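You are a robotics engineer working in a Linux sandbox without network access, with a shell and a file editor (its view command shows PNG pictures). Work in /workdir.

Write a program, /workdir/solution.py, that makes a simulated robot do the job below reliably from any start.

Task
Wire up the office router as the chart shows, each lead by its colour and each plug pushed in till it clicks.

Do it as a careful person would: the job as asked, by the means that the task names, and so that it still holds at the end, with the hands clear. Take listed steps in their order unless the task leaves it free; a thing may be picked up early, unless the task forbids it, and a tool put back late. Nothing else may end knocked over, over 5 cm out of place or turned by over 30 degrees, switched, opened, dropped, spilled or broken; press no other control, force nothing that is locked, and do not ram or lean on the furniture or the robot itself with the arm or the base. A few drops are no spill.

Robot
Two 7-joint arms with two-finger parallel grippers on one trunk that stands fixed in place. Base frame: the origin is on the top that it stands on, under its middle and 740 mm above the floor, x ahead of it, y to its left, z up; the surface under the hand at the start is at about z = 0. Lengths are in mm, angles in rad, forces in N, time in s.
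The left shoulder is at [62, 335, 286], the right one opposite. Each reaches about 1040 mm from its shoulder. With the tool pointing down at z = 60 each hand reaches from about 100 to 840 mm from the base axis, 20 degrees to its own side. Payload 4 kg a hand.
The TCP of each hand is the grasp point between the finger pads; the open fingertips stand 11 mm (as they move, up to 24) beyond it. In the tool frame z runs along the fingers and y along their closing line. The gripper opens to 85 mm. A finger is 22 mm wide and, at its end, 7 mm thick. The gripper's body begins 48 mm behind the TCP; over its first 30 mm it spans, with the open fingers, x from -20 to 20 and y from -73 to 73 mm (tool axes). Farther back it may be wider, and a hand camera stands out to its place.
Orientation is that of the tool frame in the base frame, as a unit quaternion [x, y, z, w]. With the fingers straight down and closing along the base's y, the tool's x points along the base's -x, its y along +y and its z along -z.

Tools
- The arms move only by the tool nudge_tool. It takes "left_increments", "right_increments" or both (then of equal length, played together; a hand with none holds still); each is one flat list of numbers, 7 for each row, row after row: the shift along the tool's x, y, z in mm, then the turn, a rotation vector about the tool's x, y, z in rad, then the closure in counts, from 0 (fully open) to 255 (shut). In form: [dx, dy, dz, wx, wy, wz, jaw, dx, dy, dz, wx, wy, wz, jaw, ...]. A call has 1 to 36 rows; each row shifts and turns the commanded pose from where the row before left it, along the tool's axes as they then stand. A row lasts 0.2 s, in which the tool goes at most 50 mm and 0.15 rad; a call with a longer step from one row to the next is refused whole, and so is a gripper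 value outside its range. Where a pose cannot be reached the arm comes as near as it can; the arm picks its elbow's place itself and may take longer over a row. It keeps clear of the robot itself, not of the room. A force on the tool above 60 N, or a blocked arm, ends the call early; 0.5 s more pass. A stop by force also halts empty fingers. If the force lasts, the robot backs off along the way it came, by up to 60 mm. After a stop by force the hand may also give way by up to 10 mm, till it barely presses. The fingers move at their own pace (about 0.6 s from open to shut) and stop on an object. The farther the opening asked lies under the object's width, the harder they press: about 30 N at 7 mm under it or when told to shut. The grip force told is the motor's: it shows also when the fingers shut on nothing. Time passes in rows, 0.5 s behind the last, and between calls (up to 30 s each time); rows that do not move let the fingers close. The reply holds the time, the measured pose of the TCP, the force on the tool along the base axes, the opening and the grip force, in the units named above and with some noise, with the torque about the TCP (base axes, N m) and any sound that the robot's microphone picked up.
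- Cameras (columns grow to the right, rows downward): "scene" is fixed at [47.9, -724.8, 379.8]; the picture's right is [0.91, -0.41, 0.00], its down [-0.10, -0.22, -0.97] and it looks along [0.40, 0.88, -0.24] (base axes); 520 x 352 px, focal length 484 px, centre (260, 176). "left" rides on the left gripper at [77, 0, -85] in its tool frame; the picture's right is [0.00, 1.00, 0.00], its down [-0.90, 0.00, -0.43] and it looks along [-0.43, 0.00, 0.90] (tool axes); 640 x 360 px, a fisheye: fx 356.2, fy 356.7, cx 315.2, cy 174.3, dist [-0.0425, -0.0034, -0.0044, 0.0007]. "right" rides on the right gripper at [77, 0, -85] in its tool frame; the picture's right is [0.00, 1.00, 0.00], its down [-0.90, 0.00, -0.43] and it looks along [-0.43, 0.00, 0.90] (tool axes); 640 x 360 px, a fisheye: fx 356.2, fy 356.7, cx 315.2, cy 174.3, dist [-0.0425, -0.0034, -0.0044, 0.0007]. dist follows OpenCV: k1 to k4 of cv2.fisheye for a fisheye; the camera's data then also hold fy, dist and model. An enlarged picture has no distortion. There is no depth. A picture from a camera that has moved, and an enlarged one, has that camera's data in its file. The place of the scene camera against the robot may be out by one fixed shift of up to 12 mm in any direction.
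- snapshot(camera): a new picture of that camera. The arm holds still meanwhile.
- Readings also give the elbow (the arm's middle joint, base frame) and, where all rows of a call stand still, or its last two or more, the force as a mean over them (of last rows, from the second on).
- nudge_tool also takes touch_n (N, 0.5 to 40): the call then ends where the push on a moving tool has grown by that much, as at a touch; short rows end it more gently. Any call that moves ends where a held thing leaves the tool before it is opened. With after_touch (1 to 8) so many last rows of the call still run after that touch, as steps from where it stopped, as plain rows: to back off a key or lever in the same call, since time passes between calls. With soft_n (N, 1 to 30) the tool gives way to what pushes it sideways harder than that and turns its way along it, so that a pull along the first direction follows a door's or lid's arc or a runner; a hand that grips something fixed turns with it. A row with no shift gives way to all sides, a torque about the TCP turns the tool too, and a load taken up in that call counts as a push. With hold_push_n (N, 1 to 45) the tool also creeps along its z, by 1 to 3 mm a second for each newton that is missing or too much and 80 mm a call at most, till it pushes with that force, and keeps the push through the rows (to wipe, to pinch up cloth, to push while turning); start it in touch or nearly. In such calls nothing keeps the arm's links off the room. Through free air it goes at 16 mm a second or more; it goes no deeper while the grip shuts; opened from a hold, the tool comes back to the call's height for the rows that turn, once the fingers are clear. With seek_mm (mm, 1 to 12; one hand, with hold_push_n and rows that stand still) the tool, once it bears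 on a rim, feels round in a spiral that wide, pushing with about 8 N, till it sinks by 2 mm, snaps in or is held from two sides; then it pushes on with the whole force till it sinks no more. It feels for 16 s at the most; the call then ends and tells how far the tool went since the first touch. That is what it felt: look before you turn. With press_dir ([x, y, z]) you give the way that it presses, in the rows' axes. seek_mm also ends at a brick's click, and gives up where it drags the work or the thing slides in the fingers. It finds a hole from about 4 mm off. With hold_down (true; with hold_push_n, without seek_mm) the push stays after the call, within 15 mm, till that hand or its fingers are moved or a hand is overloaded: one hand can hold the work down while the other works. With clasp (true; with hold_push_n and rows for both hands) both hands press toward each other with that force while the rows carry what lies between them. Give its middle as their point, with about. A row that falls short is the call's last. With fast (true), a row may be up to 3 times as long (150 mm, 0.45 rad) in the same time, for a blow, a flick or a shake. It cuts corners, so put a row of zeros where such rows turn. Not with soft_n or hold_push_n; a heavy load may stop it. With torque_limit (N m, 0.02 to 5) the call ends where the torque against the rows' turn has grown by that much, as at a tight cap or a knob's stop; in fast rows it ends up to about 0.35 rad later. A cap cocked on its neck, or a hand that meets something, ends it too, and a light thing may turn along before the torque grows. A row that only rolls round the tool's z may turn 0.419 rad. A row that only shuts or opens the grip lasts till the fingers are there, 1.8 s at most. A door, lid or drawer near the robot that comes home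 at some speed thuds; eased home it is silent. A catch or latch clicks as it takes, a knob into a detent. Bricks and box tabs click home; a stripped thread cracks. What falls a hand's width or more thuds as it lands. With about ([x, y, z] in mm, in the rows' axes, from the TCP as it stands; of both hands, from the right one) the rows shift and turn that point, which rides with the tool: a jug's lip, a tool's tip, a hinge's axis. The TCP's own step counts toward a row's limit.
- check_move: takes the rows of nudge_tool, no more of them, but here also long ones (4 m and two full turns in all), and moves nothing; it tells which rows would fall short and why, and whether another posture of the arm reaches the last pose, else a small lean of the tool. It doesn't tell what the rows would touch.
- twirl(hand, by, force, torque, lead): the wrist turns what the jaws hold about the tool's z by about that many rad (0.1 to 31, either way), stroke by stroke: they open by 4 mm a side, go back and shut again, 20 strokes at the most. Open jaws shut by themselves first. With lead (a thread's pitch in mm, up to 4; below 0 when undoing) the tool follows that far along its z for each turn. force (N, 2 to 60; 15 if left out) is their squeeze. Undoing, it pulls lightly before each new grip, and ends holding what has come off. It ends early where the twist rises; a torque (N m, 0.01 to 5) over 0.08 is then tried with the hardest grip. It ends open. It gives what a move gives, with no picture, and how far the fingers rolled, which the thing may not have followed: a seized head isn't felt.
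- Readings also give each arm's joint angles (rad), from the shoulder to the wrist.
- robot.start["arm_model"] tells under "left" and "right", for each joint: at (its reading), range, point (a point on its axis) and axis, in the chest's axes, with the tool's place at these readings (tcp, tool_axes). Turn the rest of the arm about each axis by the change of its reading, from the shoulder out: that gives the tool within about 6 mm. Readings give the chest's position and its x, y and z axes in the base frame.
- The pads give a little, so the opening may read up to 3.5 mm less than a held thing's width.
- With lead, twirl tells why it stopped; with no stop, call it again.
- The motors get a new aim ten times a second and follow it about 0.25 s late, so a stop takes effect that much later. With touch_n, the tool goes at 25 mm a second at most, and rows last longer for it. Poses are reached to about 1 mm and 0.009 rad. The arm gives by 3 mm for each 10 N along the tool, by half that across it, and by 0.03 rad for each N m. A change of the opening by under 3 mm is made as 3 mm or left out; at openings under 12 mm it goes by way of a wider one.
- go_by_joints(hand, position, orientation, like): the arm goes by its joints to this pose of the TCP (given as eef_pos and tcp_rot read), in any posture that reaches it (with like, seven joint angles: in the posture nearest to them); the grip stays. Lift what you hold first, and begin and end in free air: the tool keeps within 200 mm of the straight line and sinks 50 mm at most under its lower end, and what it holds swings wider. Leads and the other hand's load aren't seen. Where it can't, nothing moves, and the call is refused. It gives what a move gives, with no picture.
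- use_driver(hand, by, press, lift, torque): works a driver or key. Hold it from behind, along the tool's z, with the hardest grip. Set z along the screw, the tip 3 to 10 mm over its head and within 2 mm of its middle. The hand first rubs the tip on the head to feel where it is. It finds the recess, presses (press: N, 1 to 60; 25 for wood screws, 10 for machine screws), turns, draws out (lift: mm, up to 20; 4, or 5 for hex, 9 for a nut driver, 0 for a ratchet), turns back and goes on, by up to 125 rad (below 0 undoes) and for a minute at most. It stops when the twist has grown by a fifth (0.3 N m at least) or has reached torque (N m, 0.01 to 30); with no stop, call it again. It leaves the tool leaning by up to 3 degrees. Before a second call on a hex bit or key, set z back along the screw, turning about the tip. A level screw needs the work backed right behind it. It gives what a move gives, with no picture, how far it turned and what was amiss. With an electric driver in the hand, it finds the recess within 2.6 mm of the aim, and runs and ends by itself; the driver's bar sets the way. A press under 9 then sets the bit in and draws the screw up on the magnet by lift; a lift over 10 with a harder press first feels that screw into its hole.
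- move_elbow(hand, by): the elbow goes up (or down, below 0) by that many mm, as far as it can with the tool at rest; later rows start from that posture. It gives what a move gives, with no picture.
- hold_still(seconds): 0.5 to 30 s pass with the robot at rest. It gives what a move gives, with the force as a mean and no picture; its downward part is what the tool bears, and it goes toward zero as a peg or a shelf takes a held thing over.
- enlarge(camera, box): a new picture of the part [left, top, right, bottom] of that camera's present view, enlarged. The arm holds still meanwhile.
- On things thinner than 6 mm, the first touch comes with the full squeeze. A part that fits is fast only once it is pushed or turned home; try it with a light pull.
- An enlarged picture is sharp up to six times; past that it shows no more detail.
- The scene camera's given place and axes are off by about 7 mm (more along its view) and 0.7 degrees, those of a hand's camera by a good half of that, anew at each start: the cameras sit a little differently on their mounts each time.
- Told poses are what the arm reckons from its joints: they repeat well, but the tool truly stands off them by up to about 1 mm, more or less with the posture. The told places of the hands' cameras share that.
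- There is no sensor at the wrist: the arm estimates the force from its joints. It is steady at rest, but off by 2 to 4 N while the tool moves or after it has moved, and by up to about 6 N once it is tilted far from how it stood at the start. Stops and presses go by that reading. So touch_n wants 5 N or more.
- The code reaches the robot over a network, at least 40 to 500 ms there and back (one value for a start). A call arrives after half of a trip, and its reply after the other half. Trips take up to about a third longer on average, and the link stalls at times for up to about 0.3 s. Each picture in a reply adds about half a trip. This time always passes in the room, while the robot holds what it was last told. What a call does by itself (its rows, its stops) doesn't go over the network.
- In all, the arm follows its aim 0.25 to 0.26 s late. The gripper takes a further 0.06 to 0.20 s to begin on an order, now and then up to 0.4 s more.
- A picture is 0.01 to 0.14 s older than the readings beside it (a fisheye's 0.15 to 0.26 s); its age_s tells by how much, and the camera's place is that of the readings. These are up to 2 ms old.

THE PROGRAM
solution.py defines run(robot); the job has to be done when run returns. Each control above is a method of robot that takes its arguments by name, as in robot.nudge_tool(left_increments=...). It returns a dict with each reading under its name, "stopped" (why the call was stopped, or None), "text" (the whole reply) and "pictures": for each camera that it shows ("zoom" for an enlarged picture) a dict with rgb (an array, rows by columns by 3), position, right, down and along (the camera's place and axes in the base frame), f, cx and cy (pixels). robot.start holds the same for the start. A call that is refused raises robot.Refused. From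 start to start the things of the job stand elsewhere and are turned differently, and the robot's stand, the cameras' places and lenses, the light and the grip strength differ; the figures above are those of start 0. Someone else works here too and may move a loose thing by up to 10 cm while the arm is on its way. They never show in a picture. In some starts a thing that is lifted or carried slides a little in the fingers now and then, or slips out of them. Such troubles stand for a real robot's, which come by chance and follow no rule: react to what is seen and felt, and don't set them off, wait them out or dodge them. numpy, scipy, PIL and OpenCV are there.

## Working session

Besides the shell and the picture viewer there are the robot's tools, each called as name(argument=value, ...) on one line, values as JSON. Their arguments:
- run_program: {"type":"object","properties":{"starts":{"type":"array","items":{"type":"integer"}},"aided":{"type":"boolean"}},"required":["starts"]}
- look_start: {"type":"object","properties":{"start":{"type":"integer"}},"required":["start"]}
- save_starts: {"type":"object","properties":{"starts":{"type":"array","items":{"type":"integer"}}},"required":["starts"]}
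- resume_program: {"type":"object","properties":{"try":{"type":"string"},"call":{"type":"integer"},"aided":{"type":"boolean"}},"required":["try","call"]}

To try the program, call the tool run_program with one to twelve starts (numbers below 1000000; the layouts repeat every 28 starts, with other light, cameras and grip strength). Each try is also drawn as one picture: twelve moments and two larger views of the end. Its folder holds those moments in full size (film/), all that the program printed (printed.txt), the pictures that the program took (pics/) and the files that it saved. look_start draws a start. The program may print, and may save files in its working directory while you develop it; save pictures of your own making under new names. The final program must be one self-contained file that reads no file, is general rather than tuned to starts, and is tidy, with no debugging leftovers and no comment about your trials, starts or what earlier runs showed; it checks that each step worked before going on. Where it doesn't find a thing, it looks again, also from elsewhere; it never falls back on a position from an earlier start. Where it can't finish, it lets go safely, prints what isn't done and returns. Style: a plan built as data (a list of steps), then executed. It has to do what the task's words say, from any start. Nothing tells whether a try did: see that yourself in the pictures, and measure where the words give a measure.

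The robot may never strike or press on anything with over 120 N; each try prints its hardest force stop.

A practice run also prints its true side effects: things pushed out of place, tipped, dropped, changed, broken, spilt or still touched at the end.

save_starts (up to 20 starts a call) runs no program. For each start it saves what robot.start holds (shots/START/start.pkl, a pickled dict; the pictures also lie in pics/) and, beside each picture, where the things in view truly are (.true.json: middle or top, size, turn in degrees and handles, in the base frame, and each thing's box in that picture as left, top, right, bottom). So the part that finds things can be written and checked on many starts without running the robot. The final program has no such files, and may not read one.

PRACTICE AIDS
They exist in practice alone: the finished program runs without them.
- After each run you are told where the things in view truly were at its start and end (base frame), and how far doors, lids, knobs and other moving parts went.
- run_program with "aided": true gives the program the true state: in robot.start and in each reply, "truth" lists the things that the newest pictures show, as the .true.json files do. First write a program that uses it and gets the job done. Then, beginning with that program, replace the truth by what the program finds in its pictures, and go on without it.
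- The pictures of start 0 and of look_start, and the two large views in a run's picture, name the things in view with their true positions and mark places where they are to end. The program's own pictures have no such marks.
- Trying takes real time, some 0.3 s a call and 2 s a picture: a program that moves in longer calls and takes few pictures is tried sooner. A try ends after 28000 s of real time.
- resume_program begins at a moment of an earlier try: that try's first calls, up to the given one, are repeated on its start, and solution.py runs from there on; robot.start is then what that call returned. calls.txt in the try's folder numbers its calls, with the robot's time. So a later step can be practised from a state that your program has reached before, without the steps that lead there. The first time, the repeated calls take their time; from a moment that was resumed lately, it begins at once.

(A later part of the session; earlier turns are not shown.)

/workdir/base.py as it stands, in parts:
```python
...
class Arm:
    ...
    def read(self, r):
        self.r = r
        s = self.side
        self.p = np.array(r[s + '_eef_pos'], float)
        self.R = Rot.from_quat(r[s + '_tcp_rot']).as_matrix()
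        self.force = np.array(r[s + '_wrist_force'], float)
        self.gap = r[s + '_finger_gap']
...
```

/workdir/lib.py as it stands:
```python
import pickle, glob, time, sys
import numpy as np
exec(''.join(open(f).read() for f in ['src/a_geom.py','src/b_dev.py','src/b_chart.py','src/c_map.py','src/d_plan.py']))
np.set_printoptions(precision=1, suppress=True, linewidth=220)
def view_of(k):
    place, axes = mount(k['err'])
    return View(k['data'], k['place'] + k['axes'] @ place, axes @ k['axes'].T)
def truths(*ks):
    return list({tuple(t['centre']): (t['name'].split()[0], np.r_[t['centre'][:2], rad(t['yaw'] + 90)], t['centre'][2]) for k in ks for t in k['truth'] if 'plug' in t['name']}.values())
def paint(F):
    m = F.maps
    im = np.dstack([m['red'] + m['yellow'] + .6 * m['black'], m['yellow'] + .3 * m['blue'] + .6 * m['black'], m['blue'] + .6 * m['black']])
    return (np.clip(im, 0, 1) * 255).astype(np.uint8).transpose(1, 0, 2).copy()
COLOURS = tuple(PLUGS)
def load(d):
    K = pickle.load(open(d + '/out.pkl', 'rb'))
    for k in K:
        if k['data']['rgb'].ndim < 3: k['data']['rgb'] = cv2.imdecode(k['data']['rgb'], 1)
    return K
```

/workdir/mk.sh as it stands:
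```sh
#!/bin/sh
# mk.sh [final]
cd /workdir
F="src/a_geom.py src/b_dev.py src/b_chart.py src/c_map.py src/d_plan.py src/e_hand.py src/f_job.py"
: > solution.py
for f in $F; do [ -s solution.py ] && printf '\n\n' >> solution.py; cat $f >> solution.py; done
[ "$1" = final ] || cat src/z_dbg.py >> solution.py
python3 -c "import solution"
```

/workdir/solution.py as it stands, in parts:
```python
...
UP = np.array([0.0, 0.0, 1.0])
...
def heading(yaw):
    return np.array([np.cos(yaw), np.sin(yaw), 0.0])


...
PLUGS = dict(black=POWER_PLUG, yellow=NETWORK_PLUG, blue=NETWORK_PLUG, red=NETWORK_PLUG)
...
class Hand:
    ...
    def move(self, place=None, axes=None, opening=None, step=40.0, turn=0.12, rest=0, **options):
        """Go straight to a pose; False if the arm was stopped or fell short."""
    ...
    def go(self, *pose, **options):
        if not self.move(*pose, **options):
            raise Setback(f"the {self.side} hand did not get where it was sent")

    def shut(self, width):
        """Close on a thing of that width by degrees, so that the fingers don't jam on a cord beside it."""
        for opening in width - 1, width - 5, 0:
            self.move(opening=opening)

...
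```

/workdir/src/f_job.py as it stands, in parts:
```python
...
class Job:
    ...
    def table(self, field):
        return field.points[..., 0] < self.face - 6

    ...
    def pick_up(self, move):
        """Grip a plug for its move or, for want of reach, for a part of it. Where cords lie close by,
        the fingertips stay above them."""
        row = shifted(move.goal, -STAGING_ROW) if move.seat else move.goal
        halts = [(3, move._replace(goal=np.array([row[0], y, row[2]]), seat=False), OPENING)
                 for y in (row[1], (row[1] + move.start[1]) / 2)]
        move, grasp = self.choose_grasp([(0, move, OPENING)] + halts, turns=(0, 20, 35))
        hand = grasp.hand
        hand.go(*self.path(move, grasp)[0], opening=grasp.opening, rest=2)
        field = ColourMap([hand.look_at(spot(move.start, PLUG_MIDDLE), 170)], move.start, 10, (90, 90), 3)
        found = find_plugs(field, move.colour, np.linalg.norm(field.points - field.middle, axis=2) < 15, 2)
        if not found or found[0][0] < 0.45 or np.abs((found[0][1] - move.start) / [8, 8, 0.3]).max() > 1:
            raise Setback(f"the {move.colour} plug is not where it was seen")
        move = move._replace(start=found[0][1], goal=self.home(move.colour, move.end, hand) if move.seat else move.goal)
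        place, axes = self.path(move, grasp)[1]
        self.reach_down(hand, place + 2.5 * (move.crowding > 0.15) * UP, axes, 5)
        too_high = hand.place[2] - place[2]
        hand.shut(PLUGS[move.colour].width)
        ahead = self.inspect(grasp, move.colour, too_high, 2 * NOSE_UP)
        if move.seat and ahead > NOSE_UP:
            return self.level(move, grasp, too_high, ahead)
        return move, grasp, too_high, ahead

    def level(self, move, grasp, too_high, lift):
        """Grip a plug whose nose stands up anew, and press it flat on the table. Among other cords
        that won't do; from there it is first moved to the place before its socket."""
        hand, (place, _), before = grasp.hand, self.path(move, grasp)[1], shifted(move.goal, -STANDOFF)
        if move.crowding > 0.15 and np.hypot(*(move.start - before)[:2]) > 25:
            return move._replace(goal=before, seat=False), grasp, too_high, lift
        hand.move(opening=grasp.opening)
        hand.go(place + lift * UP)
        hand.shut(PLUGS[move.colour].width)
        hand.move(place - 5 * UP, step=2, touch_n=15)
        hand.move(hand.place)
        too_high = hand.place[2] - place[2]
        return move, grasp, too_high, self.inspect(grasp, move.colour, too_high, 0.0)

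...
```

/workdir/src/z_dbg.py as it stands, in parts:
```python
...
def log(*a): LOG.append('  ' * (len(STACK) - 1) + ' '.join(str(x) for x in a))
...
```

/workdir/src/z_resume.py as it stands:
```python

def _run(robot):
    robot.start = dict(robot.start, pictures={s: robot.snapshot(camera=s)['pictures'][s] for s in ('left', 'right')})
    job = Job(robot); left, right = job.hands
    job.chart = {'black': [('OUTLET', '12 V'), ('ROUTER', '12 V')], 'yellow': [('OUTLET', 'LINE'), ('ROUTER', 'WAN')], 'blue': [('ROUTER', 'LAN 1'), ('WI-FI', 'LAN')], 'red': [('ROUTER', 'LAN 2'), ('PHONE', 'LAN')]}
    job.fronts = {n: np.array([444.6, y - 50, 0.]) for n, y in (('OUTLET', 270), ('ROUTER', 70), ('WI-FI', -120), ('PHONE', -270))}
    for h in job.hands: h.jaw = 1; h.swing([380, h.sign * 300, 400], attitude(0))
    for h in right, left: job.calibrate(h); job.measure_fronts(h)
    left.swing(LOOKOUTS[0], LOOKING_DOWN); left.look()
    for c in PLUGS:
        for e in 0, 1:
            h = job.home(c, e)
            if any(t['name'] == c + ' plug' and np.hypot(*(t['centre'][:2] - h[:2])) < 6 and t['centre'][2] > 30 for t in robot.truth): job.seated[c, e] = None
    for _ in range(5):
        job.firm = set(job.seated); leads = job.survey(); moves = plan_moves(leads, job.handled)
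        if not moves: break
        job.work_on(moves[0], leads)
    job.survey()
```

```bash
cd /workdir && d=$(ls -d runs/* | tail -1); echo $d; cat > tr.sh <<'E'
# tr.sh dir pattern before after
n=$(grep -n "$2" $1/log.txt | sed -n "${5:-1}p" | cut -d: -f1); sed -n "$((n-$3)),$((n+$4))p" $1/log.txt | sed 's/ J \[.*//; s/stopped in row/ST/; s/the force on the tool changed by as much as was asked.*/touch/' | grep -v '>plug_in\|>push\|=push False\|=inspect' | cut -c1-130
E
python3 brief.py -a "${d#runs/}" | cut -c1-220; sh tr.sh $d '>level' 10 50
```

```text
runs/031_start1013
== runs/031_start1013
3 carries 0 presses
pick_up [(blue1 [ 386.4 -172.4 -0.5]->[ 432.9 -170. ] SEAT 0.35), (left t13 r0 o22)] #39 i(7.10,0.00) t i(6.77,0.00) !! the blue plug is held askew t
pick_up [(blue1 [ 382.7 -171. -0.9]->[ 432.9 -170. ] SEAT 0.31), (left t13 r0 o22)] #68 i(7.43,0.00) t i(7.77,0.00) !! the blue plug is held askew t
tug [(blue1 [ 255. -176. -12.7]->[ 211.1 -166.1] stage 0.32), (left t0 r0 o30)] #97
pick_up [(blue1 [ 247.3 -151.5 -49.2]->[ 432.9 -170. ] SEAT 0.00), (left t13 r0 o22)] #112 !! the fingers do not hold the blue plug, or not alone
tug [(blue1 [209. -95.2 -62.7]->[188.3 -55.2] stage 0.00), (left t0 r0 o22)] #127
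  #41 766s l [ 380.9 -171.4   75.2] F [ 2.4 -0.8 -1.2] g 22.1   
  #42 768s l [ 381.4 -171.    29.4] F [ 1.5 -0.2  0.4] g 22.1   
  #43 769s l [ 381.4 -171.    29.6] F [ 1.6 -0.1  0.7] g 13.9   
  #44 770s l [ 381.4 -171.    29.6] F [ 1.6 -0.1  0.6] g 13.9   
  #45 771s l [ 381.4 -171.    29.6] F [ 1.5 -0.1  0.5] g 13.9   
  >inspect [Grasp(left t13 r0 o22), blue, 1.69, 3.00]
    pic 14 T: blu(387,-170,11,5,109)
    =plug_in_fingers [7.10, 0.00]
  >level [Move(blue1 [ 390.2 -170.     5. ]->[ 434.3 -169.9] SEAT 0.35), Grasp(left t13 r0 o22), 1.69, 7.10]
    #47 772s l [ 381.4 -171.    29.5] F [ 1.5 -0.1  0.4] g 22.1   
    #48 773s l [ 381.2 -170.7   34.3] F [ 1.8 -0.6 -2.3] g 22.1   
    #49 774s l [ 381.2 -170.7   34.3] F [ 1.7 -0.6 -2. ] g 13.9   
    #50 775s l [ 381.2 -170.7   34.3] F [ 1.8 -0.6 -2.1] g 13.9   
    #51 776s l [ 381.2 -170.7   34.3] F [ 1.7 -0.6 -2.1] g 13.9   
    #52 778s l [ 381.4 -171.2   34.2] F [ 1.8 -0.1 -0.8] g 13.9  ST 7 (left hand): touch
    #53 779s l [ 381.4 -171.2   34.2] F [ 1.9 -0.4 -0.9] g 13.9   
    >inspect [Grasp(left t13 r0 o22), blue, 6.49, 0.00]
      pic 15 T: blu(387,-170,11,5,108)
      =plug_in_fingers [6.77, 0.00]
  =level [Move(blue1 [ 390.2 -170.     5. ]->[ 434.3 -169.9] SEAT 0.35), Grasp(left t13 r0 o22), 6.49, 6.77]
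=pick_up [Move(blue1 [ 390.2 -170.     5. ]->[ 434.3 -169.9] SEAT 0.35), Grasp(left t13 r0 o22), 6.49, 6.77]
>deliver 
  #55 780s l [ 381.1 -170.1   39.4] F [ 1.4 -0.1 -0.6] g 13.9   
  #56 781s l [ 381.  -169.5   87.4] F [ 2.   0.3 -0.7] g 13.9   
  #57 782s l [ 380.5 -169.7   87.9] F [ 2.6  0.7 -1.2] g 13.9   
  !! the blue plug is held askew
>let_go [left]
  #58 783s l [ 376.8 -170.1   87.9] F [ 3.1  0.1 -1.3] g 13.9   
  #59 786s l [ 377.2 -170.3   34.1] F [2.1 0.2 1. ] g 13.9  ST 12 (left hand): touch
  #60 787s l [ 377.1 -170.3   34. ] F [ 2.3 -0.1  0.3] g 30.0   
  #61 788s l [ 376.9 -170.1   69.3] F [ 1.5  0.  -2. ] g 30.0   
  #62 790s l [ 376.6 -169.7  150.6] F [ 1.9  0.2 -1.6] g 60.1   
>survey []
  #63 791s l [366.5 -84.4 280.3] F [ 2.5  0.8 -1.4] g 84.8   
  #64 794s l [357.   -0.1 410.3] F [ 1.   0.4 -2.6] g 84.8   
  pic 16 T: bla(431,243,36,0,90) bla(431,88,36,0,90) yel(385,310,7,46,90) yel(433,45,36,0,90) blu(433,-5,36,1,90) blu(384,-170,11,
  pic 17 T: bla(431,243,36,0,90) bla(431,88,36,0,90) yel(385,310,7,46,90) yel(433,45,36,0,90) blu(433,-5,36,1,90) blu(384,-170,11,
=survey [bla in in, yel [384.3 310.4  47.2] in, blu in [ 382.7 -171.    -0.9], red in in]
>plan_moves 
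=plan_moves [Move(blue1 [ 382.7 -171.    -0.9]->[ 432.9 -170. ] SEAT 0.31), Move(yellow0 [384.3 310.4  47.2]->[432.9 197. ] SEAT 0
>pick_up [Move(blue1 [ 382.7 -171.    -0.9]->[ 432.9 -170. ] SEAT 0.31)]
  >choose_grasp 
  =choose_grasp [Move(blue1 [ 382.7 -171.    -0.9]->[ 432.9 -170. ] SEAT 0.31), Grasp(left t13 r0 o22)]
  #68 799s l [ 373.4 -170.7  151.4] F [ 2.7 -0.3 -0.9] g 22.1   
  pic 18 T: blu(384,-170,11,5,109)
  #70 800s l [ 377.1 -170.8   74.7] F [ 1.7 -1.1  0.5] g 22.1   
  #71 802s l [ 377.5 -169.8   29.4] F [ 2.   0.3 -0.1] g 22.1   
  #72 803s l [ 377.5 -169.9   30.2] F [ 2.2  0.6 -0.7] g 13.9   
  #73 805s l [ 377.5 -169.9   30.1] F [ 2.3  0.6 -0.6] g 13.9   
  #74 806s l [ 377.5 -169.9   30.1] F [ 2.2  0.6 -0.5] g 13.9   
  >inspect [Grasp(left t13 r0 o22), blue, 1.69, 3.00]
    pic 19 T: blu(384,-169,11,4,109)
    =plug_in_fingers [7.43, 0.00]
  >level [Move(blue1 [ 386.7 -169.3    4.5]->[ 434.3 -169.9] SEAT 0.31), Grasp(left t13 r0 o22), 1.69, 7.43]
    #76 807s l [ 377.5 -169.8   30. ] F [ 2.2  0.6 -0.5] g 22.1   
```

```bash
cd /workdir && python3 - <<'E'
p='src/f_job.py'; s=open(p).read()
s=s.replace('''        hand.shut(PLUGS[move.colour].width)
        hand.move(place - 5 * UP, step=2, touch_n=15)
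        hand.move(hand.place)
''','''        hand.move(opening=PLUGS[move.colour].width - 2.5)
        hand.move(place - 3 * UP + (lift + 3) * heading(move.start[2]), step=2, touch_n=15)
        hand.move(hand.place, opening=0)
''').replace('''Grip a plug whose nose stands up anew, and press it flat on the table. Among other cords
        that won't do; from there it is first moved to the place before its socket.''','''Take a plug whose nose stands up again, lightly, and tip it over its rear edge till it lies flat.
        Among other cords that won't do; from there it is first moved to the place before its socket.''')
open(p,'w').write(s)
E
./mk.sh && sed 's/range(5)/range(2)/' src/z_resume.py >> solution.py
```

```text
(no output)
```

resume_program(try="029_start1013", call=550, aided=true)

```text
start 1013: the program ran to its end; ended at 834 s after 102 calls; force stops 0; side effects: none; picture: runs/032_start1013/film.png
truly, at the start (base frame, mm): black lead middle [252.0, 75.0, 4.0]; black plug middle [373.0, 108.0, 7.0], turned -101.0 degrees; black plug middle [359.0, 2.0, 7.0], turned -101.0 degrees; yellow lead middle [285.0, 45.0, 3.0]; yellow plug middle [354.0, 156.0, 7.0], turned -58.0 degrees; yellow plug middle [414.0, 63.0, 7.0], turned -57.0 degrees; blue lead middle [240.0, -153.0, 3.0]; blue plug middle [362.0, -114.0, 7.0], turned -99.0 degrees; blue plug middle [351.0, -224.0, 7.0], turned -97.0 degrees; red lead middle [221.0, -43.0, 5.0]; red plug middle [351.0, -52.0, 7.0], turned -120.0 degrees; red plug middle [296.0, -147.0, 7.0], turned -118.0 degrees; chart middle [662.0, 153.0, 170.0], turned -86.0 degrees
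truly, at the end (base frame, mm): black lead middle [319.0, 165.0, 18.0]; black plug middle [431.0, 243.0, 36.0], turned -90.0 degrees; black plug middle [431.0, 88.0, 36.0], turned -90.0 degrees; yellow lead middle [319.0, 123.0, 17.0]; yellow plug middle [433.0, 197.0, 36.0], turned -90.0 degrees; yellow plug middle [433.0, 45.0, 36.0], turned -90.0 degrees; blue lead middle [326.0, -112.0, 21.0]; blue plug middle [433.0, -5.0, 36.0], turned -89.0 degrees; blue plug middle [433.0, -170.0, 36.0], turned -90.0 degrees; red lead middle [332.0, -154.0, 25.0]; red plug middle [433.0, -48.0, 36.0], turned -90.0 degrees; red plug middle [433.0, -290.0, 36.0], turned -91.0 degrees; volume knob middle [395.0, -556.0, 8.0], turned 0.0 degrees; chart middle [662.0, 153.0, 170.0], turned -86.0 degrees; divide keycap middle [338.0, -556.0, 6.0], turned -81.0 degrees; four keycap middle [416.0, -608.0, 6.0], turned -89.0 degrees
```

```bash
cd /workdir && d=$(ls -d runs/* | tail -1); echo $d; python3 brief.py -a "${d#runs/}" | cut -c1-220; sh tr.sh $d '>level' 3 36
```

```text
runs/032_start1013
== runs/032_start1013
2 carries 0 presses
pick_up [(blue1 [ 386.3 -172.5 -0.6]->[ 432.9 -170. ] SEAT 0.35), (left t13 r0 o22)] #39 i(7.10,0.00) i(-3.23,0.00) i(-3.23,0.00) t snap
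pick_up [(yellow0 [384.5 309.9 47.3]->[432.9 197. ] SEAT 0.00), (left t0 r0 o22)] #73 i(0.77,0.00) i(1.10,0.00) t snap
    =plug_in_fingers [7.10, 0.00]
  >level [Move(blue1 [ 390.3 -169.9    5. ]->[ 434.4 -169.7] SEAT 0.35), Grasp(left t13 r0 o22), 1.99, 7.10]
    #47 771s l [ 381.5 -170.2   29.7] F [ 1.9 -0.2  0.6] g 22.1   
    #48 772s l [ 381.7 -170.6   34.6] F [ 1.4  0.1 -1.4] g 22.1   
    #49 773s l [ 381.7 -170.5   34.4] F [ 1.5  0.1 -1.3] g 13.9   
    #50 775s l [ 390.1 -170.5   27.6] F [-1.5 -1.6  4.2] g 13.9   
    #51 776s l [ 390.5 -170.5   27.6] F [ 1.1 -1.2  0.6] g 13.9   
    >inspect [Grasp(left t13 r0 o22), blue, -0.11, 0.00]
      pic 15 T: blu(394,-170,7,5,90)
      =plug_in_fingers [-3.23, 0.00]
  =level [Move(blue1 [ 390.3 -169.9    5. ]->[ 434.4 -169.7] SEAT 0.35), Grasp(left t13 r0 o22), -0.11, -3.23]
=pick_up [Move(blue1 [ 390.3 -169.9    5. ]->[ 434.4 -169.7] SEAT 0.35), Grasp(left t13 r0 o22), -0.11, -3.23]
>deliver 
  #53 778s l [ 380.8 -170.9   39.4] F [ 1.8 -0.4 -1.1] g 13.9   
  #54 779s l [ 380.8 -170.4   81.3] F [ 0.6 -0.3 -2. ] g 13.9   
  #55 779s l [ 380.4 -170.8   81.1] F [ 1.6 -0.6 -0.9] g 13.9   
  >insert [Move(blue1 [ 390.3 -169.9    5. ]->[ 434.4 -169.7] SEAT 0.35), Grasp(left t13 r0 o22), -0.11, -3.23]
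    #56 781s l [ 383.4 -170.3   57.2] F [ 1.5 -0.6 -0.4] g 13.9   
    >inspect [Grasp(left t13 r0 o22), blue, -0.11, -3.23]
      pic 16 T: blu(387,-170,36,1,90)
      =plug_in_fingers [-3.23, 0.00]
    #58 782s l [ 412.9 -170.    57.2] F [ 1.7  0.8 -1.6] g 13.9   
    #59 784s l [ 423.6 -170.3   57.4] F [ 0.3 -0.1 -0.2] g 13.9  ST 6 (left hand): touch
      #60 785s l [ 423.5 -170.4   57.3] F [-3.8  1.8  1.2] g 13.9   
      #61 786s l [ 424.1 -170.4   57.4] F [-8.6  3.   2.3] g 13.9   
      #62 786s l [ 424.7 -170.4   57.5] F [-10.9   1.7   0.7] g 13.9   
      #63 787s l [ 425.5 -170.3   57.7] F [-13.9   3.2   1.8] g 13.9   
      #64 788s l [ 430.  -170.    57.6] F [-13.4   1.4   0.7] g 13.9 snap  
    #65 789s l [ 429.6 -170.    57.2] F [-0.3 -2.5 -2.2] g 13.9   
    #66 790s l [ 430.  -169.3   57.1] F [ 0.4  0.4 -1.2] g 22.1   
    #67 792s l [ 417.9 -169.2  149.3] F [ 1.8 -0.1 -1.3] g 22.1   
>survey []
```

```bash
cd /workdir && python3 - <<'E'
p='src/f_job.py'; s=open(p).read()
s=s.replace('''        hand.move(opening=grasp.opening)
        hand.go(place + lift * UP)
''','''        forward = heading(move.start[2])
        hand.move(opening=grasp.opening)
        hand.go(place + lift * (UP - 0.4 * forward))
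''').replace("(lift + 3) * heading(move.start[2]), step=2", "(0.6 * lift + 3) * forward, step=2")
open(p,'w').write(s)
E
./mk.sh && sed 's/range(5)/range(4)/' src/z_resume.py >> solution.py; sh tr.sh runs/031_start1013 'do not hold' 14 0; python3 - <<'E'
from lib import *
K = load('runs/031_start1013')
print([t for t in K[-1]['truth'] if t['name'] == 'blue plug'][-1])
E
```

```text
=survey [bla in in, yel [384.5 309.9  46.8] in, blu in [ 247.3 -151.5  -49.2], red in in]
>plan_moves 
=plan_moves [Move(blue1 [ 247.3 -151.5  -49.2]->[ 432.9 -170. ] SEAT 0.00), Move(yellow0 [384.5 309.9  46.8]->[432.9 197. ] SEAT 0
>pick_up [Move(blue1 [ 247.3 -151.5  -49.2]->[ 432.9 -170. ] SEAT 0.00)]
  >choose_grasp 
  =choose_grasp [Move(blue1 [ 247.3 -151.5  -49.2]->[ 432.9 -170. ] SEAT 0.00), Grasp(left t13 r0 o22)]
  #112 858s l [ 241.1 -145.4  151.5] F [2.9 0.1 0.7] g 22.1   
  pic 25 T: blu(247,-151,10,-49,90)
  #114 859s l [ 242.3 -145.8   72.6] F [ 3.  -1.  -0.4] g 22.1   
  #115 862s l [ 242.9 -146.2   26.7] F [ 2.3  0.6 -1. ] g 22.1   
  #116 863s l [ 243.2 -146.3   27.9] F [2.4 0.1 0.7] g 18.8   
  #117 864s l [ 242.8 -145.    27.7] F [ 3.8 -0.5 -0.1] g 18.8   
  #118 864s l [ 242.8 -145.1   27.7] F [ 3.8 -0.6 -0.3] g 18.8   
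  >inspect [Grasp(left t13 r0 o22), blue, -1.01, 3.00]
    !! the fingers do not hold the blue plug, or not alone
{'name': 'blue plug', 'centre': [217.0, -143.0, 9.0], 'size': [14.0, 13.0, 50.0], 'yaw': -156.0, 'tilt': 90, 'foot_top_z': [0.0, 19.0]}
```

resume_program(try="025_start292", call=1063, aided=true)

```text
start 292: the program ran to its end; ended at 1568 s after 90 calls; force stops 0; side effects: none; picture: runs/033_start292/film.png
truly, at the start (base frame, mm): black lead middle [247.0, 8.0, 5.0]; black plug middle [326.0, 108.0, 7.0], turned -63.0 degrees; black plug middle [375.0, 10.0, 7.0], turned -64.0 degrees; yellow lead middle [218.0, 271.0, 3.0]; yellow plug middle [346.0, 252.0, 7.0], turned -124.0 degrees; yellow plug middle [285.0, 160.0, 7.0], turned -124.0 degrees; blue lead middle [187.0, -100.0, 4.0]; blue plug middle [312.0, -76.0, 7.0], turned -108.0 degrees; blue plug middle [287.0, -185.0, 7.0], turned -104.0 degrees; red lead middle [228.0, -82.0, 3.0]; red plug middle [347.0, -34.0, 7.0], turned -99.0 degrees; red plug middle [342.0, -146.0, 7.0], turned -93.0 degrees; chart middle [660.0, 18.0, 170.0], turned -86.0 degrees; volume knob middle [395.0, -556.0, 8.0], turned 0.0 degrees
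truly, at the end (base frame, mm): black lead middle [329.0, 151.0, 29.0]; black plug middle [431.0, 243.0, 36.0], turned -90.0 degrees; black plug middle [431.0, 88.0, 34.0], turned -90.0 degrees; yellow lead middle [317.0, 131.0, 18.0]; yellow plug middle [433.0, 197.0, 36.0], turned -90.0 degrees; yellow plug middle [431.0, 46.0, 36.0], turned -95.0 degrees; blue lead middle [321.0, -95.0, 19.0]; blue plug middle [433.0, -5.0, 36.0], turned -90.0 degrees; blue plug middle [433.0, -170.0, 36.0], turned -90.0 degrees; red lead middle [331.0, -173.0, 19.0]; red plug middle [433.0, -48.0, 36.0], turned -90.0 degrees; red plug middle [433.0, -290.0, 36.0], turned -90.0 degrees; chart middle [660.0, 18.0, 170.0], turned -86.0 degrees; volume knob middle [395.0, -556.0, 8.0], turned 0.0 degrees; divide keycap middle [338.0, -556.0, 6.0], turned -81.0 degrees; four keycap middle [416.0, -608.0, 6.0], turned -89.0 degrees
```

```bash
cd /workdir && d=$(ls -d runs/* | tail -1); echo $d; python3 brief.py -a "${d#runs/}" | cut -c1-220; sh tr.sh $d '>level' 3 12
```

```text
runs/033_start292
== runs/033_start292
1 carries 0 presses
pick_up [(black1 [384.4 93.5 17.4]->[432. 88.] SEAT 0.65), (left t0 r0 o22)] #39 i(4.27,0.00) i(2.60,0.00) i(2.60,0.00) t i(2.60,0.00) t snap
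    =plug_in_fingers [4.27, 0.00]
  >level [Move(black1 [386.1  94.   15.5]->[432.  88.] SEAT 0.65), Grasp(left t0 r0 o22), 2.60, 4.27]
    #47 1526s l [382.8  93.3  29. ] F [ 1.5 -1.7 -0.8] g 21.9   
    #48 1527s l [381.   92.6  30.4] F [1.1 0.8 0.8] g 21.9   
    #49 1528s l [381.   92.6  30.4] F [1.  0.8 0.8] g 13.3   
    #50 1530s l [387.2  93.6  25.6] F [-2.4 -1.1  5.9] g 12.8   
    #51 1531s l [387.6  93.6  25.5] F [ 1.2 -1.3 -0.4] g 12.8   
    >inspect [Grasp(left t0 r0 o22), black, -0.80, 0.00]
      pic 15 T: bla(391,94,8,15,97)
      =plug_in_fingers [2.60, 0.00]
  =level [Move(black1 [386.1  94.   15.5]->[432.  88.] SEAT 0.65), Grasp(left t0 r0 o22), -0.80, 2.60]
=pick_up [Move(black1 [386.1  94.   15.5]->[432.  88.] SEAT 0.65), Grasp(left t0 r0 o22), -0.80, 2.60]
```

```bash
cd /workdir && cat mk.sh && ./mk.sh final && wc solution.py && awk 'length > 120' solution.py | head; python -c "import ast,sys; ast.parse(open('solution.py').read()); print('ok')"; ls
```

```text
#!/bin/sh
# mk.sh [final]
cd /workdir
F="src/a_geom.py src/b_dev.py src/b_chart.py src/c_map.py src/d_plan.py src/e_hand.py src/f_job.py"
: > solution.py
for f in $F; do [ -s solution.py ] && printf '\n\n' >> solution.py; cat $f >> solution.py; done
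[ "$1" = final ] || cat src/z_dbg.py >> solution.py
python3 -c "import solution"
 1307  8672 68766 solution.py
ok
Z7.pkl
ba.py
base.py
brief.py
cal.py
exp1.py
exp2.py
geo.py
inhand.pkl
inhand2.pkl
lib.py
mk.sh
mont.py
old
pecks.py
pics
prof.pkl
runs
sheet.py
shots
show.py
show2.py
solution.py
src
start0
t1.py
t10.py
t11.py
t12.py
t13.py
t14.py
t15.py
t16.py
t17.py
t18.py
t19.py
t2.py
t20.py
t21.py
t22.py
t23.py
t24.py
t25.py
t26.py
t27.py
t28.py
t29.py
t3.py
t4.py
t5.py
t6.py
t7.py
t8.py
t9.py
tr.sh
v
xs.pkl
```

```bash
cd /workdir && cat src/f_job.py
```

```text
# ---- The job ----

GRIP_BEHIND = 3.5
OPENING = 22.0
CARRY_Z = 60.0
STANDOFF = 45.0
# A plug that seems to sit this far ahead in the fingers is held with its nose up.
NOSE_UP = 1.5
LOOKOUTS = [(357, 0, 410), (340, 170, 330), (340, -170, 330), (290, 0, 430)]
LOOKING_DOWN = attitude(0, rad(-18))
PECKS = [(0, 0), (0, -2), (0, 2), (0, -4), (2, 0), (-2, 0), (0, 4)]
ROCKING = rad([4, 8, 4, 0, -4, -8, 0])
Grasp = namedtuple("Grasp", "hand tilt turn opening")
Seat = namedtuple("Seat", "hand place axes")
# A push along a way: the force read when free, the TCP's place at home, how far short of that a plug
# is already in the hole, and the most force to use there.
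Push = namedtuple("Push", "way free home entered most")


def holding(pose, z, tilt):
    """The pose of the TCP that holds a plug whose middle is at a pose and height."""
    axes = attitude(pose[2], tilt)
    tips = spot(pose, z - 4.2 + 9 * abs(np.sin(tilt))) - GRIP_BEHIND * heading(pose[2])
    return tips - TIPS_BEYOND * axes[:, 2], axes


class Job:
    """What is known of the desk, and the steps that change it."""

    def __init__(self, robot):
        self.robot, self.hands = robot, [Hand(robot, "left"), Hand(robot, "right")]
        self.active, self.parked = None, set()
        self.chart, self.fronts, self.seated, self.firm = None, {}, {}, set()
        self.handled, self.in_vain, self.troubles, self.tugged_at = Counter(), Counter(), defaultdict(list), []

    @property
    def face(self):
        """How far ahead the nearest device begins."""
        return min(front[0] for front in self.fronts.values())

    def park(self, hand):
        if hand not in self.parked:
            hand.swing([400, hand.sign * 520, 440], attitude(hand.sign * rad(50)))
            self.parked.add(hand)

    def use(self, hand):
        """Bring a hand over the desk, with the other one out of its way."""
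        if hand is not self.active:
            self.park(self.hands[hand is self.hands[0]])
            self.parked.discard(hand)
            self.active = hand
            hand.swing(LOOKOUTS[0], LOOKING_DOWN)

    def calibrate(self, hand):
        """Find how the hand's camera sits on its mount, with the open fingers before the bare table."""
        self.use(hand)
        fits = []
        for x, y in (270, 80), (290, 180), (250, -20):
            hand.move([x, hand.sign * y, 200], attitude(0, rad(-25)), opening=85, rest=1)
            fits.append(fit_mount(hand.look([140, 0, 500, 360]).data, hand.gap))
            if fits[-1][1] > 0.72:
                break
        hand.mount_error = max(fits, key=lambda fit: fit[1])[0]

    def read_wiring(self, hand):
        """Find the chart and read it; where a word is hidden or unclear, look from another side."""
        self.use(hand)
        middle = 60
        for aside, z in product((0, -70, 70, -140, 140), (400, 450)):
            hand.move([380, middle + aside, z], attitude(0, rad(42 - (z - 400) / 10)), rest=2)
            score, pose = find_chart(hand.look())
            if score > 0.5:
                middle = pose[1]
                self.chart = read_chart(hand.look_at(spot(pose, CHART_Z), 350), pose)
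                if self.chart:
                    return
        raise Setback("the chart could not be read")

    def find_fronts(self, hand):
        """Go along the row of devices till each has been recognised by its print."""
        self.use(hand)
        found = {}
        for x, y in (380, 180), (380, -150), (380, 20), (330, 100), (330, -100), (420, 240), (420, -240):
            hand.move([x, hand.sign * y, TRAVEL_Z], attitude(0, rad(15)), rest=2)
            for name, (score, pose) in find_devices(hand.look(), DEVICES).items():
                if score > found.get(name, (0.62,))[0]:
                    found[name] = score, pose
            if len(found) == len(DEVICES):
                self.fronts = {name: pose for name, (_, pose) in found.items()}
                return
        raise Setback("not found: " + ", ".join(name for name in DEVICES if name not in found))

    def measure_fronts(self, hand):
        """Each hand measures the fronts for itself, from straight ahead, so that its own errors cancel."""
        self.use(hand)
        for name, front in sorted(self.fronts.items(), key=lambda item: hand.sign * item[1][1]):
            axes = attitude(front[2], rad(13))
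            place = min((spot(shifted(front, -60, left), 120) for left in range(-100, 101, 25)),
                        key=lambda place: hand.strain(place, axes) + abs(place[1] - front[1]) / 100)
            hand.move(place, axes, rest=2)
            view = hand.look_at(spot(front, SOCKET_Z), min(360, 140 + 1.1 * DEVICES[name]["width"]))
            score, pose = fit_device(view, name, front)
            hand.fronts[name] = pose if score > 0.62 else front

    def home(self, colour, end, hand=None):
        """The pose of a plug that sits in its socket; a lead's end 0 takes the socket on the left."""
        fronts = hand.fronts if hand else self.fronts
        sockets = sorted(self.chart[colour], key=lambda socket: -self.fronts[socket[0]][1])
        name, label = sockets[end]
        return shifted(fronts[name], -PLUGS[colour].front, DEVICES[name]["sockets"][label])

    def loose(self, colour):
        return [end for end in (0, 1) if (colour, end) not in self.seated]

    def survey(self):
        """The leads as they lie. While a plug is missing, look again from elsewhere."""
        hand = self.active
        sides = [front[1] for front in self.fronts.values()]
        middle, width = (min(sides) + max(sides)) / 2, int(np.ptp(sides)) + 340
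        plugs, fields = {colour: [] for colour in PLUGS}, []
        for n, place in enumerate(LOOKOUTS):
            hand.swing(place, LOOKING_DOWN)
            views = [hand.look(box) for box in ([40, 0, 340, 300], [300, 0, 600, 300])]
            fields.append(field := ColourMap(views, (self.face - 150, middle, 0), 10, (330, width), 1))
            for colour, known in plugs.items():
                for score, pose in find_plugs(field, colour, self.table(field)):
                    new = all(np.hypot(*(pose - old)[:2]) > 15 for old, _ in known)
                    if new and score > (0.55 if n < 2 else 0.46) and shifted(pose, 14)[0] < self.face - 2:
                        known.append((pose, trace_cord(field, colour, pose)))
            if all(len(known) >= len(self.loose(colour)) for colour, known in plugs.items()):
                break
        return [self.lead(colour, known[:2], fields[0]) for colour, known in plugs.items()]

    def table(self, field):
        return field.points[..., 0] < self.face - 6

    def lead(self, colour, plugs, field):
        """Give each plug on the table its socket. More of them than expected means that one may be out;
        one that is missing lies where the cord leads."""
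        for end in (0, 1):
            if len(plugs) > len(self.loose(colour)) and (colour, end) in self.seated.keys() - self.firm:
                self.attempt(self.press, colour, end)
        homes, loose = [self.home(colour, end) for end in (0, 1)], self.loose(colour)
        sockets = [home for end, home in enumerate(homes) if end not in loose]
        known = [(pose, SOCKET_Z) for pose in sockets] + [(pose, PLUG_MIDDLE) for pose, _ in plugs]
        if len(known) == 1:
            plugs = plugs + [far_end(field, colour, *known[0])]
        ends, tails = list(homes), [None, None]
        for end, plug in zip(loose, sorted(plugs[:len(loose)], key=lambda plug: -plug[0][1])):
            ends[end], tails[end] = plug
        shows = cord_points(field, colour, self.table(field))
        cord = field.eye.at_height(shows, cord_heights(shows[:, :2], sockets)[:, None])[:, :2]
        course = whole_course(field, colour, [pose if tail else on_table(field, pose, SOCKET_Z)
                                              for pose, tail in zip(ends, tails)])
        return Lead(colour, ends, [tail is None for tail in tails], homes, cord, tails, course)

    def path(self, move, grasp):
        """The hand's poses: over the plug, at it, lifted, before the goal and at the goal."""
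        start = shifted(move.start, turn=grasp.turn)
        drawn_back = np.r_[min(start[0], self.face - 55), start[1:]]
        before = shifted(move.goal, -STANDOFF) if move.seat else move.goal
        stations = [(start, 130), (start, PLUG_MIDDLE), (drawn_back, CARRY_Z), (before, CARRY_Z),
                    (move.goal, SOCKET_Z if move.seat else PLUG_MIDDLE)]
        return [holding(pose, z, grasp.tilt) for pose, z in stations]

    def awkwardness(self, move, grasp):
        path = self.path(move, grasp)
        return (max(grasp.hand.strain(*pose) for pose in path)
                + sum(intrusion(*path[i], grasp.opening, self.fronts) for i in (1, 4))
                + abs(grasp.tilt - 0.05) + 3 * abs(grasp.turn) + 0.1 * (grasp.hand is not self.active))

    def choose_grasp(self, ways, turns=(0,)):
        """Of some ways (cost, move, opening), the easiest that a hand can go, and how it grips."""
        ranked = []
        for (cost, move, opening), hand, tilt, turn in product(ways, self.hands, (0, 13, 24, -12), turns):
            grasp = Grasp(hand, rad(tilt), -np.sign(move.start[2]) * rad(turn), opening + 0.45 * turn)
            if intrusion(*self.path(move, grasp)[1], grasp.opening, self.fronts) < 3:
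                ranked.append((cost + self.awkwardness(move, grasp), move, grasp))
        for _, move, grasp in sorted(ranked, key=lambda item: item[0])[:10]:
            self.use(grasp.hand)
            if grasp.hand.reaches(self.path(move, grasp)):
                return move, grasp
        raise Setback("no hand gets at the lead there")

    def reach_down(self, hand, place, axes, allowance):
        """Lower the open fingers, feeling for anything in their way."""
        hand.go(place + 45 * UP, axes)
        hand.move(place, step=5, touch_n=8)
        if hand.place[2] - place[2] > allowance:
            raise Setback("the fingers met something on their way down")

    def pick_up(self, move):
        """Grip a plug for its move or, for want of reach, for a part of it. Where cords lie close by,
        the fingertips stay above them."""
        row = shifted(move.goal, -STAGING_ROW) if move.seat else move.goal
        halts = [(3, move._replace(goal=np.array([row[0], y, row[2]]), seat=False), OPENING)
                 for y in (row[1], (row[1] + move.start[1]) / 2)]
        move, grasp = self.choose_grasp([(0, move, OPENING)] + halts, turns=(0, 20, 35))
        hand = grasp.hand
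        hand.go(*self.path(move, grasp)[0], opening=grasp.opening, rest=2)
        field = ColourMap([hand.look_at(spot(move.start, PLUG_MIDDLE), 170)], move.start, 10, (90, 90), 3)
        found = find_plugs(field, move.colour, np.linalg.norm(field.points - field.middle, axis=2) < 15, 2)
        if not found or found[0][0] < 0.45 or np.abs((found[0][1] - move.start) / [8, 8, 0.3]).max() > 1:
            raise Setback(f"the {move.colour} plug is not where it was seen")
        move = move._replace(start=found[0][1], goal=self.home(move.colour, move.end, hand) if move.seat else move.goal)
        place, axes = self.path(move, grasp)[1]
        self.reach_down(hand, place + 2.5 * (move.crowding > 0.15) * UP, axes, 5)
        too_high = hand.place[2] - place[2]
        hand.shut(PLUGS[move.colour].width)
        ahead = self.inspect(grasp, move.colour, too_high, 2 * NOSE_UP)
        if move.seat and ahead > NOSE_UP:
            return self.level(move, grasp, too_high, ahead)
        return move, grasp, too_high, ahead

    def level(self, move, grasp, too_high, lift):
        """Take a plug whose nose stands up again, lightly, and tip it over its rear edge till it lies flat.
        Among other cords that won't do; from there it is first moved to the place before its socket."""
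        hand, (place, _), before = grasp.hand, self.path(move, grasp)[1], shifted(move.goal, -STANDOFF)
        if move.crowding > 0.15 and np.hypot(*(move.start - before)[:2]) > 25:
            return move._replace(goal=before, seat=False), grasp, too_high, lift
        forward = heading(move.start[2])
        hand.move(opening=grasp.opening)
        hand.go(place + lift * (UP - 0.4 * forward))
        hand.move(opening=PLUGS[move.colour].width - 2.5)
        hand.move(place - 3 * UP + (0.6 * lift + 3) * forward, step=2, touch_n=15)
        hand.move(hand.place, opening=0)
        too_high = hand.place[2] - place[2]
        return move, grasp, too_high, self.inspect(grasp, move.colour, too_high, 0.0)

    def deliver(self, move, grasp, too_high, ahead):
        """Carry the plug to its goal: into its socket, or to a new place on the table."""
        hand, (_, (place, _), lifted, before, _) = grasp.hand, self.path(move, grasp)
        hand.go(place + [0.4 * (lifted[0][0] - place[0]), 0, 12], step=10)
        hand.go(lifted[0] + too_high * UP, step=15)
        hand.go(before[0] + too_high * UP, before[1], step=20, turn=0.08, touch_n=15)
        if not move.seat:
            self.let_go(hand)
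        elif abs(ahead) > 4.5:
            raise Setback(f"the {move.colour} plug is held askew")
        else:
            self.insert(move, grasp, too_high, ahead)

    def tug(self, move, leads):
        """Draw a plug that the fingers cannot get at into the open by its cord."""
        ways = []
        for cost, hold, end, opening in plan_tugs(leads, move, self.face, self.tugged_at)[:30]:
            flip = -np.pi * np.round((hold[2] + end[2]) / (2 * np.pi))
            start, goal = shifted(hold, turn=flip), shifted(end, turn=flip)
            ways.append((cost, move._replace(start=start, goal=goal, seat=False), opening))
        move, grasp = self.choose_grasp(ways)
        hand, (over, (place, axes), _, _, (end, end_axes)) = grasp.hand, self.path(move, grasp)
        self.tugged_at.append(move.start)
        hand.go(*over, opening=grasp.opening)
        self.reach_down(hand, place - (2 + 9 * abs(np.sin(grasp.tilt))) * UP, axes, 3)
        hand.move(opening=0)
        if hand.gap < 1:
            raise Setback(f"the fingers missed the {move.colour} cord")
        hand.go(place + 8 * UP, step=10)
        hand.move(end + 8 * UP, end_axes, step=10, turn=0.08, touch_n=7)
        self.let_go(hand)

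    def inspect(self, grasp, colour, too_high, if_unseen):
        """Check that the fingers hold the plug and nothing else; how far ahead of its intended place it sits."""
        hand = grasp.hand
        if not -2.2 < hand.gap - PLUGS[colour].width < 0.7:
            raise Setback(f"the fingers do not hold the {colour} plug, or not alone")
        yaw = np.arctan2(-hand.aim_axes[0, 1], hand.aim_axes[1, 1])
        middle = hand.place - holding([0, 0, yaw], 0, grasp.tilt)[0] - too_high * UP
        ahead, other = plug_in_fingers(hand.look_at(middle, 180), colour, np.r_[middle[:2], yaw], middle[2])
        if other > 0.1:
            raise Setback(f"the fingers hold a cord with the {colour} plug")
        return if_unseen if ahead is None else ahead

    def insert(self, move, grasp, too_high, ahead):
        """Set the plug to its socket and push till it clicks; where it meets the rim, try close by."""
        hand, colour, (forward, left, _) = grasp.hand, move.colour, frame(move.goal)
        place, axes = holding(shifted(move.goal, -ahead), SOCKET_Z + too_high, grasp.tilt)
        nose = PLUGS[colour].nose
        tip = axes.T @ (spot(shifted(move.goal, PLUGS[colour].front + nose), SOCKET_Z) - place)
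        hand.go(place - STANDOFF * forward, axes, step=15, rest=1)
        for aside, above in PECKS:
            if abs(self.inspect(grasp, colour, too_high, ahead) - ahead) > 2.2:
                raise Setback(f"the {colour} plug slid in the fingers")
            home = place + aside * left + above * UP
            hand.go(home - (nose + 3) * forward, step=10)
            hand.settle(np.array([left, UP]))
            push = Push(forward, hand.force, home, nose - 2.5 - max(ahead, 0), 25)
            hand.clicked = False
            hand.move(home, step=3, touch_n=10)
            if self.push(hand, push):
                self.rock(hand, push, tip)
            hand.move(hand.place)
            if hand.clicked:
                self.seated[colour, move.end] = Seat(hand, hand.place + ahead * forward, hand.aim_axes)
                return self.release(hand, forward)
            hand.go(home - 25 * forward, axes, step=8, rest=1)
        raise Setback(f"the {colour} plug did not go into its socket")

    def push(self, hand, push):
        """Push on in small steps, giving way sideways, till the click; True if the plug is in the hole but sticks.
        The full force is used only once the plug is nearer to home than it could be on the rim."""
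        while not hand.clicked and (hand.aim - push.home) @ push.way < 25:
            load = hand.force - push.free
            entered = (push.home - hand.place) @ push.way < push.entered
            if -load @ push.way > (push.most if entered else 17):
                return entered
            aside = np.clip((load - load @ push.way * push.way) * [0.25, 0.25, 0.15], -1, 1)
            if not hand.move(hand.aim + 3.5 * push.way + aside):
                break
        return False

    def rock(self, hand, push, tip):
        """A plug that lay aslant is held aslant and won't latch: keep pushing, and swing it about its tip."""
        level = hand.aim_axes
        for pitch in ROCKING:
            axes = Rotation.from_rotvec(pitch * np.cross(push.way, UP)).as_matrix() @ level
            shift = (hand.aim_axes - axes) @ tip
            if not hand.clicked and not intrusion(hand.place + shift, axes, hand.gap, self.fronts):
                hand.move(hand.aim + shift, axes, turn=0.035)
                self.push(hand, push)

    def release(self, hand, forward):
        hand.move(opening=OPENING)
        hand.move(spot(hand.aim - 12 * forward, TRAVEL_Z), step=20)

    def let_go(self, hand):
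        """Lay whatever the fingers hold on the table, clear of the devices, open them and lift them away."""
        holds = hand.jaw == 255
        tips = hand.aim + TIPS_BEYOND * hand.aim_axes[:, 2]
        if holds and hand.gap > 1 and tips[2] > 9:
            if tips[0] > self.face - 60:
                hand.move(hand.aim - [tips[0] - self.face + 62, 0, 0], step=8)
            hand.move(hand.aim - (tips[2] - 6) * UP, step=5, touch_n=6)
        if holds:
            hand.move(opening=OPENING + (8 if tips[2] > 20 else 0))
            hand.move(hand.aim + 35 * UP, step=15)
        hand.rise(opening=60 if holds else None, step=20)

    def press(self, colour, end):
        """Take a seated plug again and press it home; one that is not there counts as loose again."""
        seat = self.seated[colour, end]
        hand = seat.hand
        forward = heading(self.home(colour, end, hand)[2])
        self.use(hand)
        hand.go(spot(seat.place - 2 * forward, TRAVEL_Z), seat.axes, opening=OPENING)
        self.reach_down(hand, seat.place - 2 * forward, seat.axes, 4)
        hand.settle(np.eye(3), 0.6)
        hand.move(opening=0)
        if abs(hand.gap - PLUGS[colour].width) > 2.2:
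            del self.seated[colour, end]
            raise Setback(f"a {colour} plug has come out")
        hand.clicked = False
        self.push(hand, Push(forward, hand.force, seat.place, np.inf, 22))
        hand.move(hand.place)
        self.firm.add((colour, end))
        self.release(hand, forward)

    def attempt(self, step, *arguments):
        """Run a step and give its result; after a setback give False, and leave the hand empty and clear."""
        try:
            return step(*arguments) or True
        except (Setback, self.robot.Refused) as setback:
            print(f"Setback: {setback}.")
            if self.active:
                self.let_go(self.active)
            return False

    def work_on(self, move, leads):
        """Make a planned move; where the plug has given trouble lying as it does now, free it first."""
        plug = move.colour, move.end
        self.firm.clear()
        self.handled[plug] += 1
        self.in_vain[plug] += 1
        if sum(weight for pose, weight in self.troubles[plug] if np.hypot(*(move.start - pose)[:2]) < 12) >= 1:
            self.troubles[plug].clear()
            self.attempt(self.tug, move, leads)
        elif not (held := self.attempt(self.pick_up, move)):
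            self.troubles[plug].append((move.start, 1))
        elif not self.attempt(self.deliver, *held):
            self.troubles[plug].append((move.start, 0.5))
        else:
            self.in_vain[plug] = 0

    def wire(self):
        """Plan the moves from a look, make the first and look again; a stubborn plug waits its turn. When
        none is left on the table, press on every seated one, since a cord may have worked it loose."""
        for _ in range(60):
            for hand in self.hands:
                if hand.popped:
                    self.firm.clear()
                hand.popped = False
            leads = self.survey()
            moves = plan_moves(leads, self.handled)
            unchecked = self.seated.keys() - self.firm
            if moves:
                self.work_on(min(moves, key=lambda move: self.in_vain[move.colour, move.end] // 5), leads)
            elif not unchecked:
                return
            else:
                for plug in sorted(unchecked, key=lambda plug: (self.seated[plug].hand is not self.active,
                                                                self.seated[plug].place[1])):
                    self.attempt(self.press, *plug)

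    def clear(self):
        for hand in self.hands:
            self.park(hand)


def run(robot):
    job = Job(robot)
    left, right = job.hands
    plan = [
        (job.calibrate, left),
        (job.read_wiring, left),
        (job.find_fronts, left),
        (job.measure_fronts, left),
        (job.calibrate, right),
        (job.measure_fronts, right),
        (job.wire,),
    ]
    for step, *arguments in plan:
        if not job.attempt(step, *arguments):
            break
    job.attempt(job.clear)
    for colour in PLUGS:
        if job.loose(colour):
            print(f"Not done: {len(job.loose(colour))} of the {colour} lead's plugs.")
```

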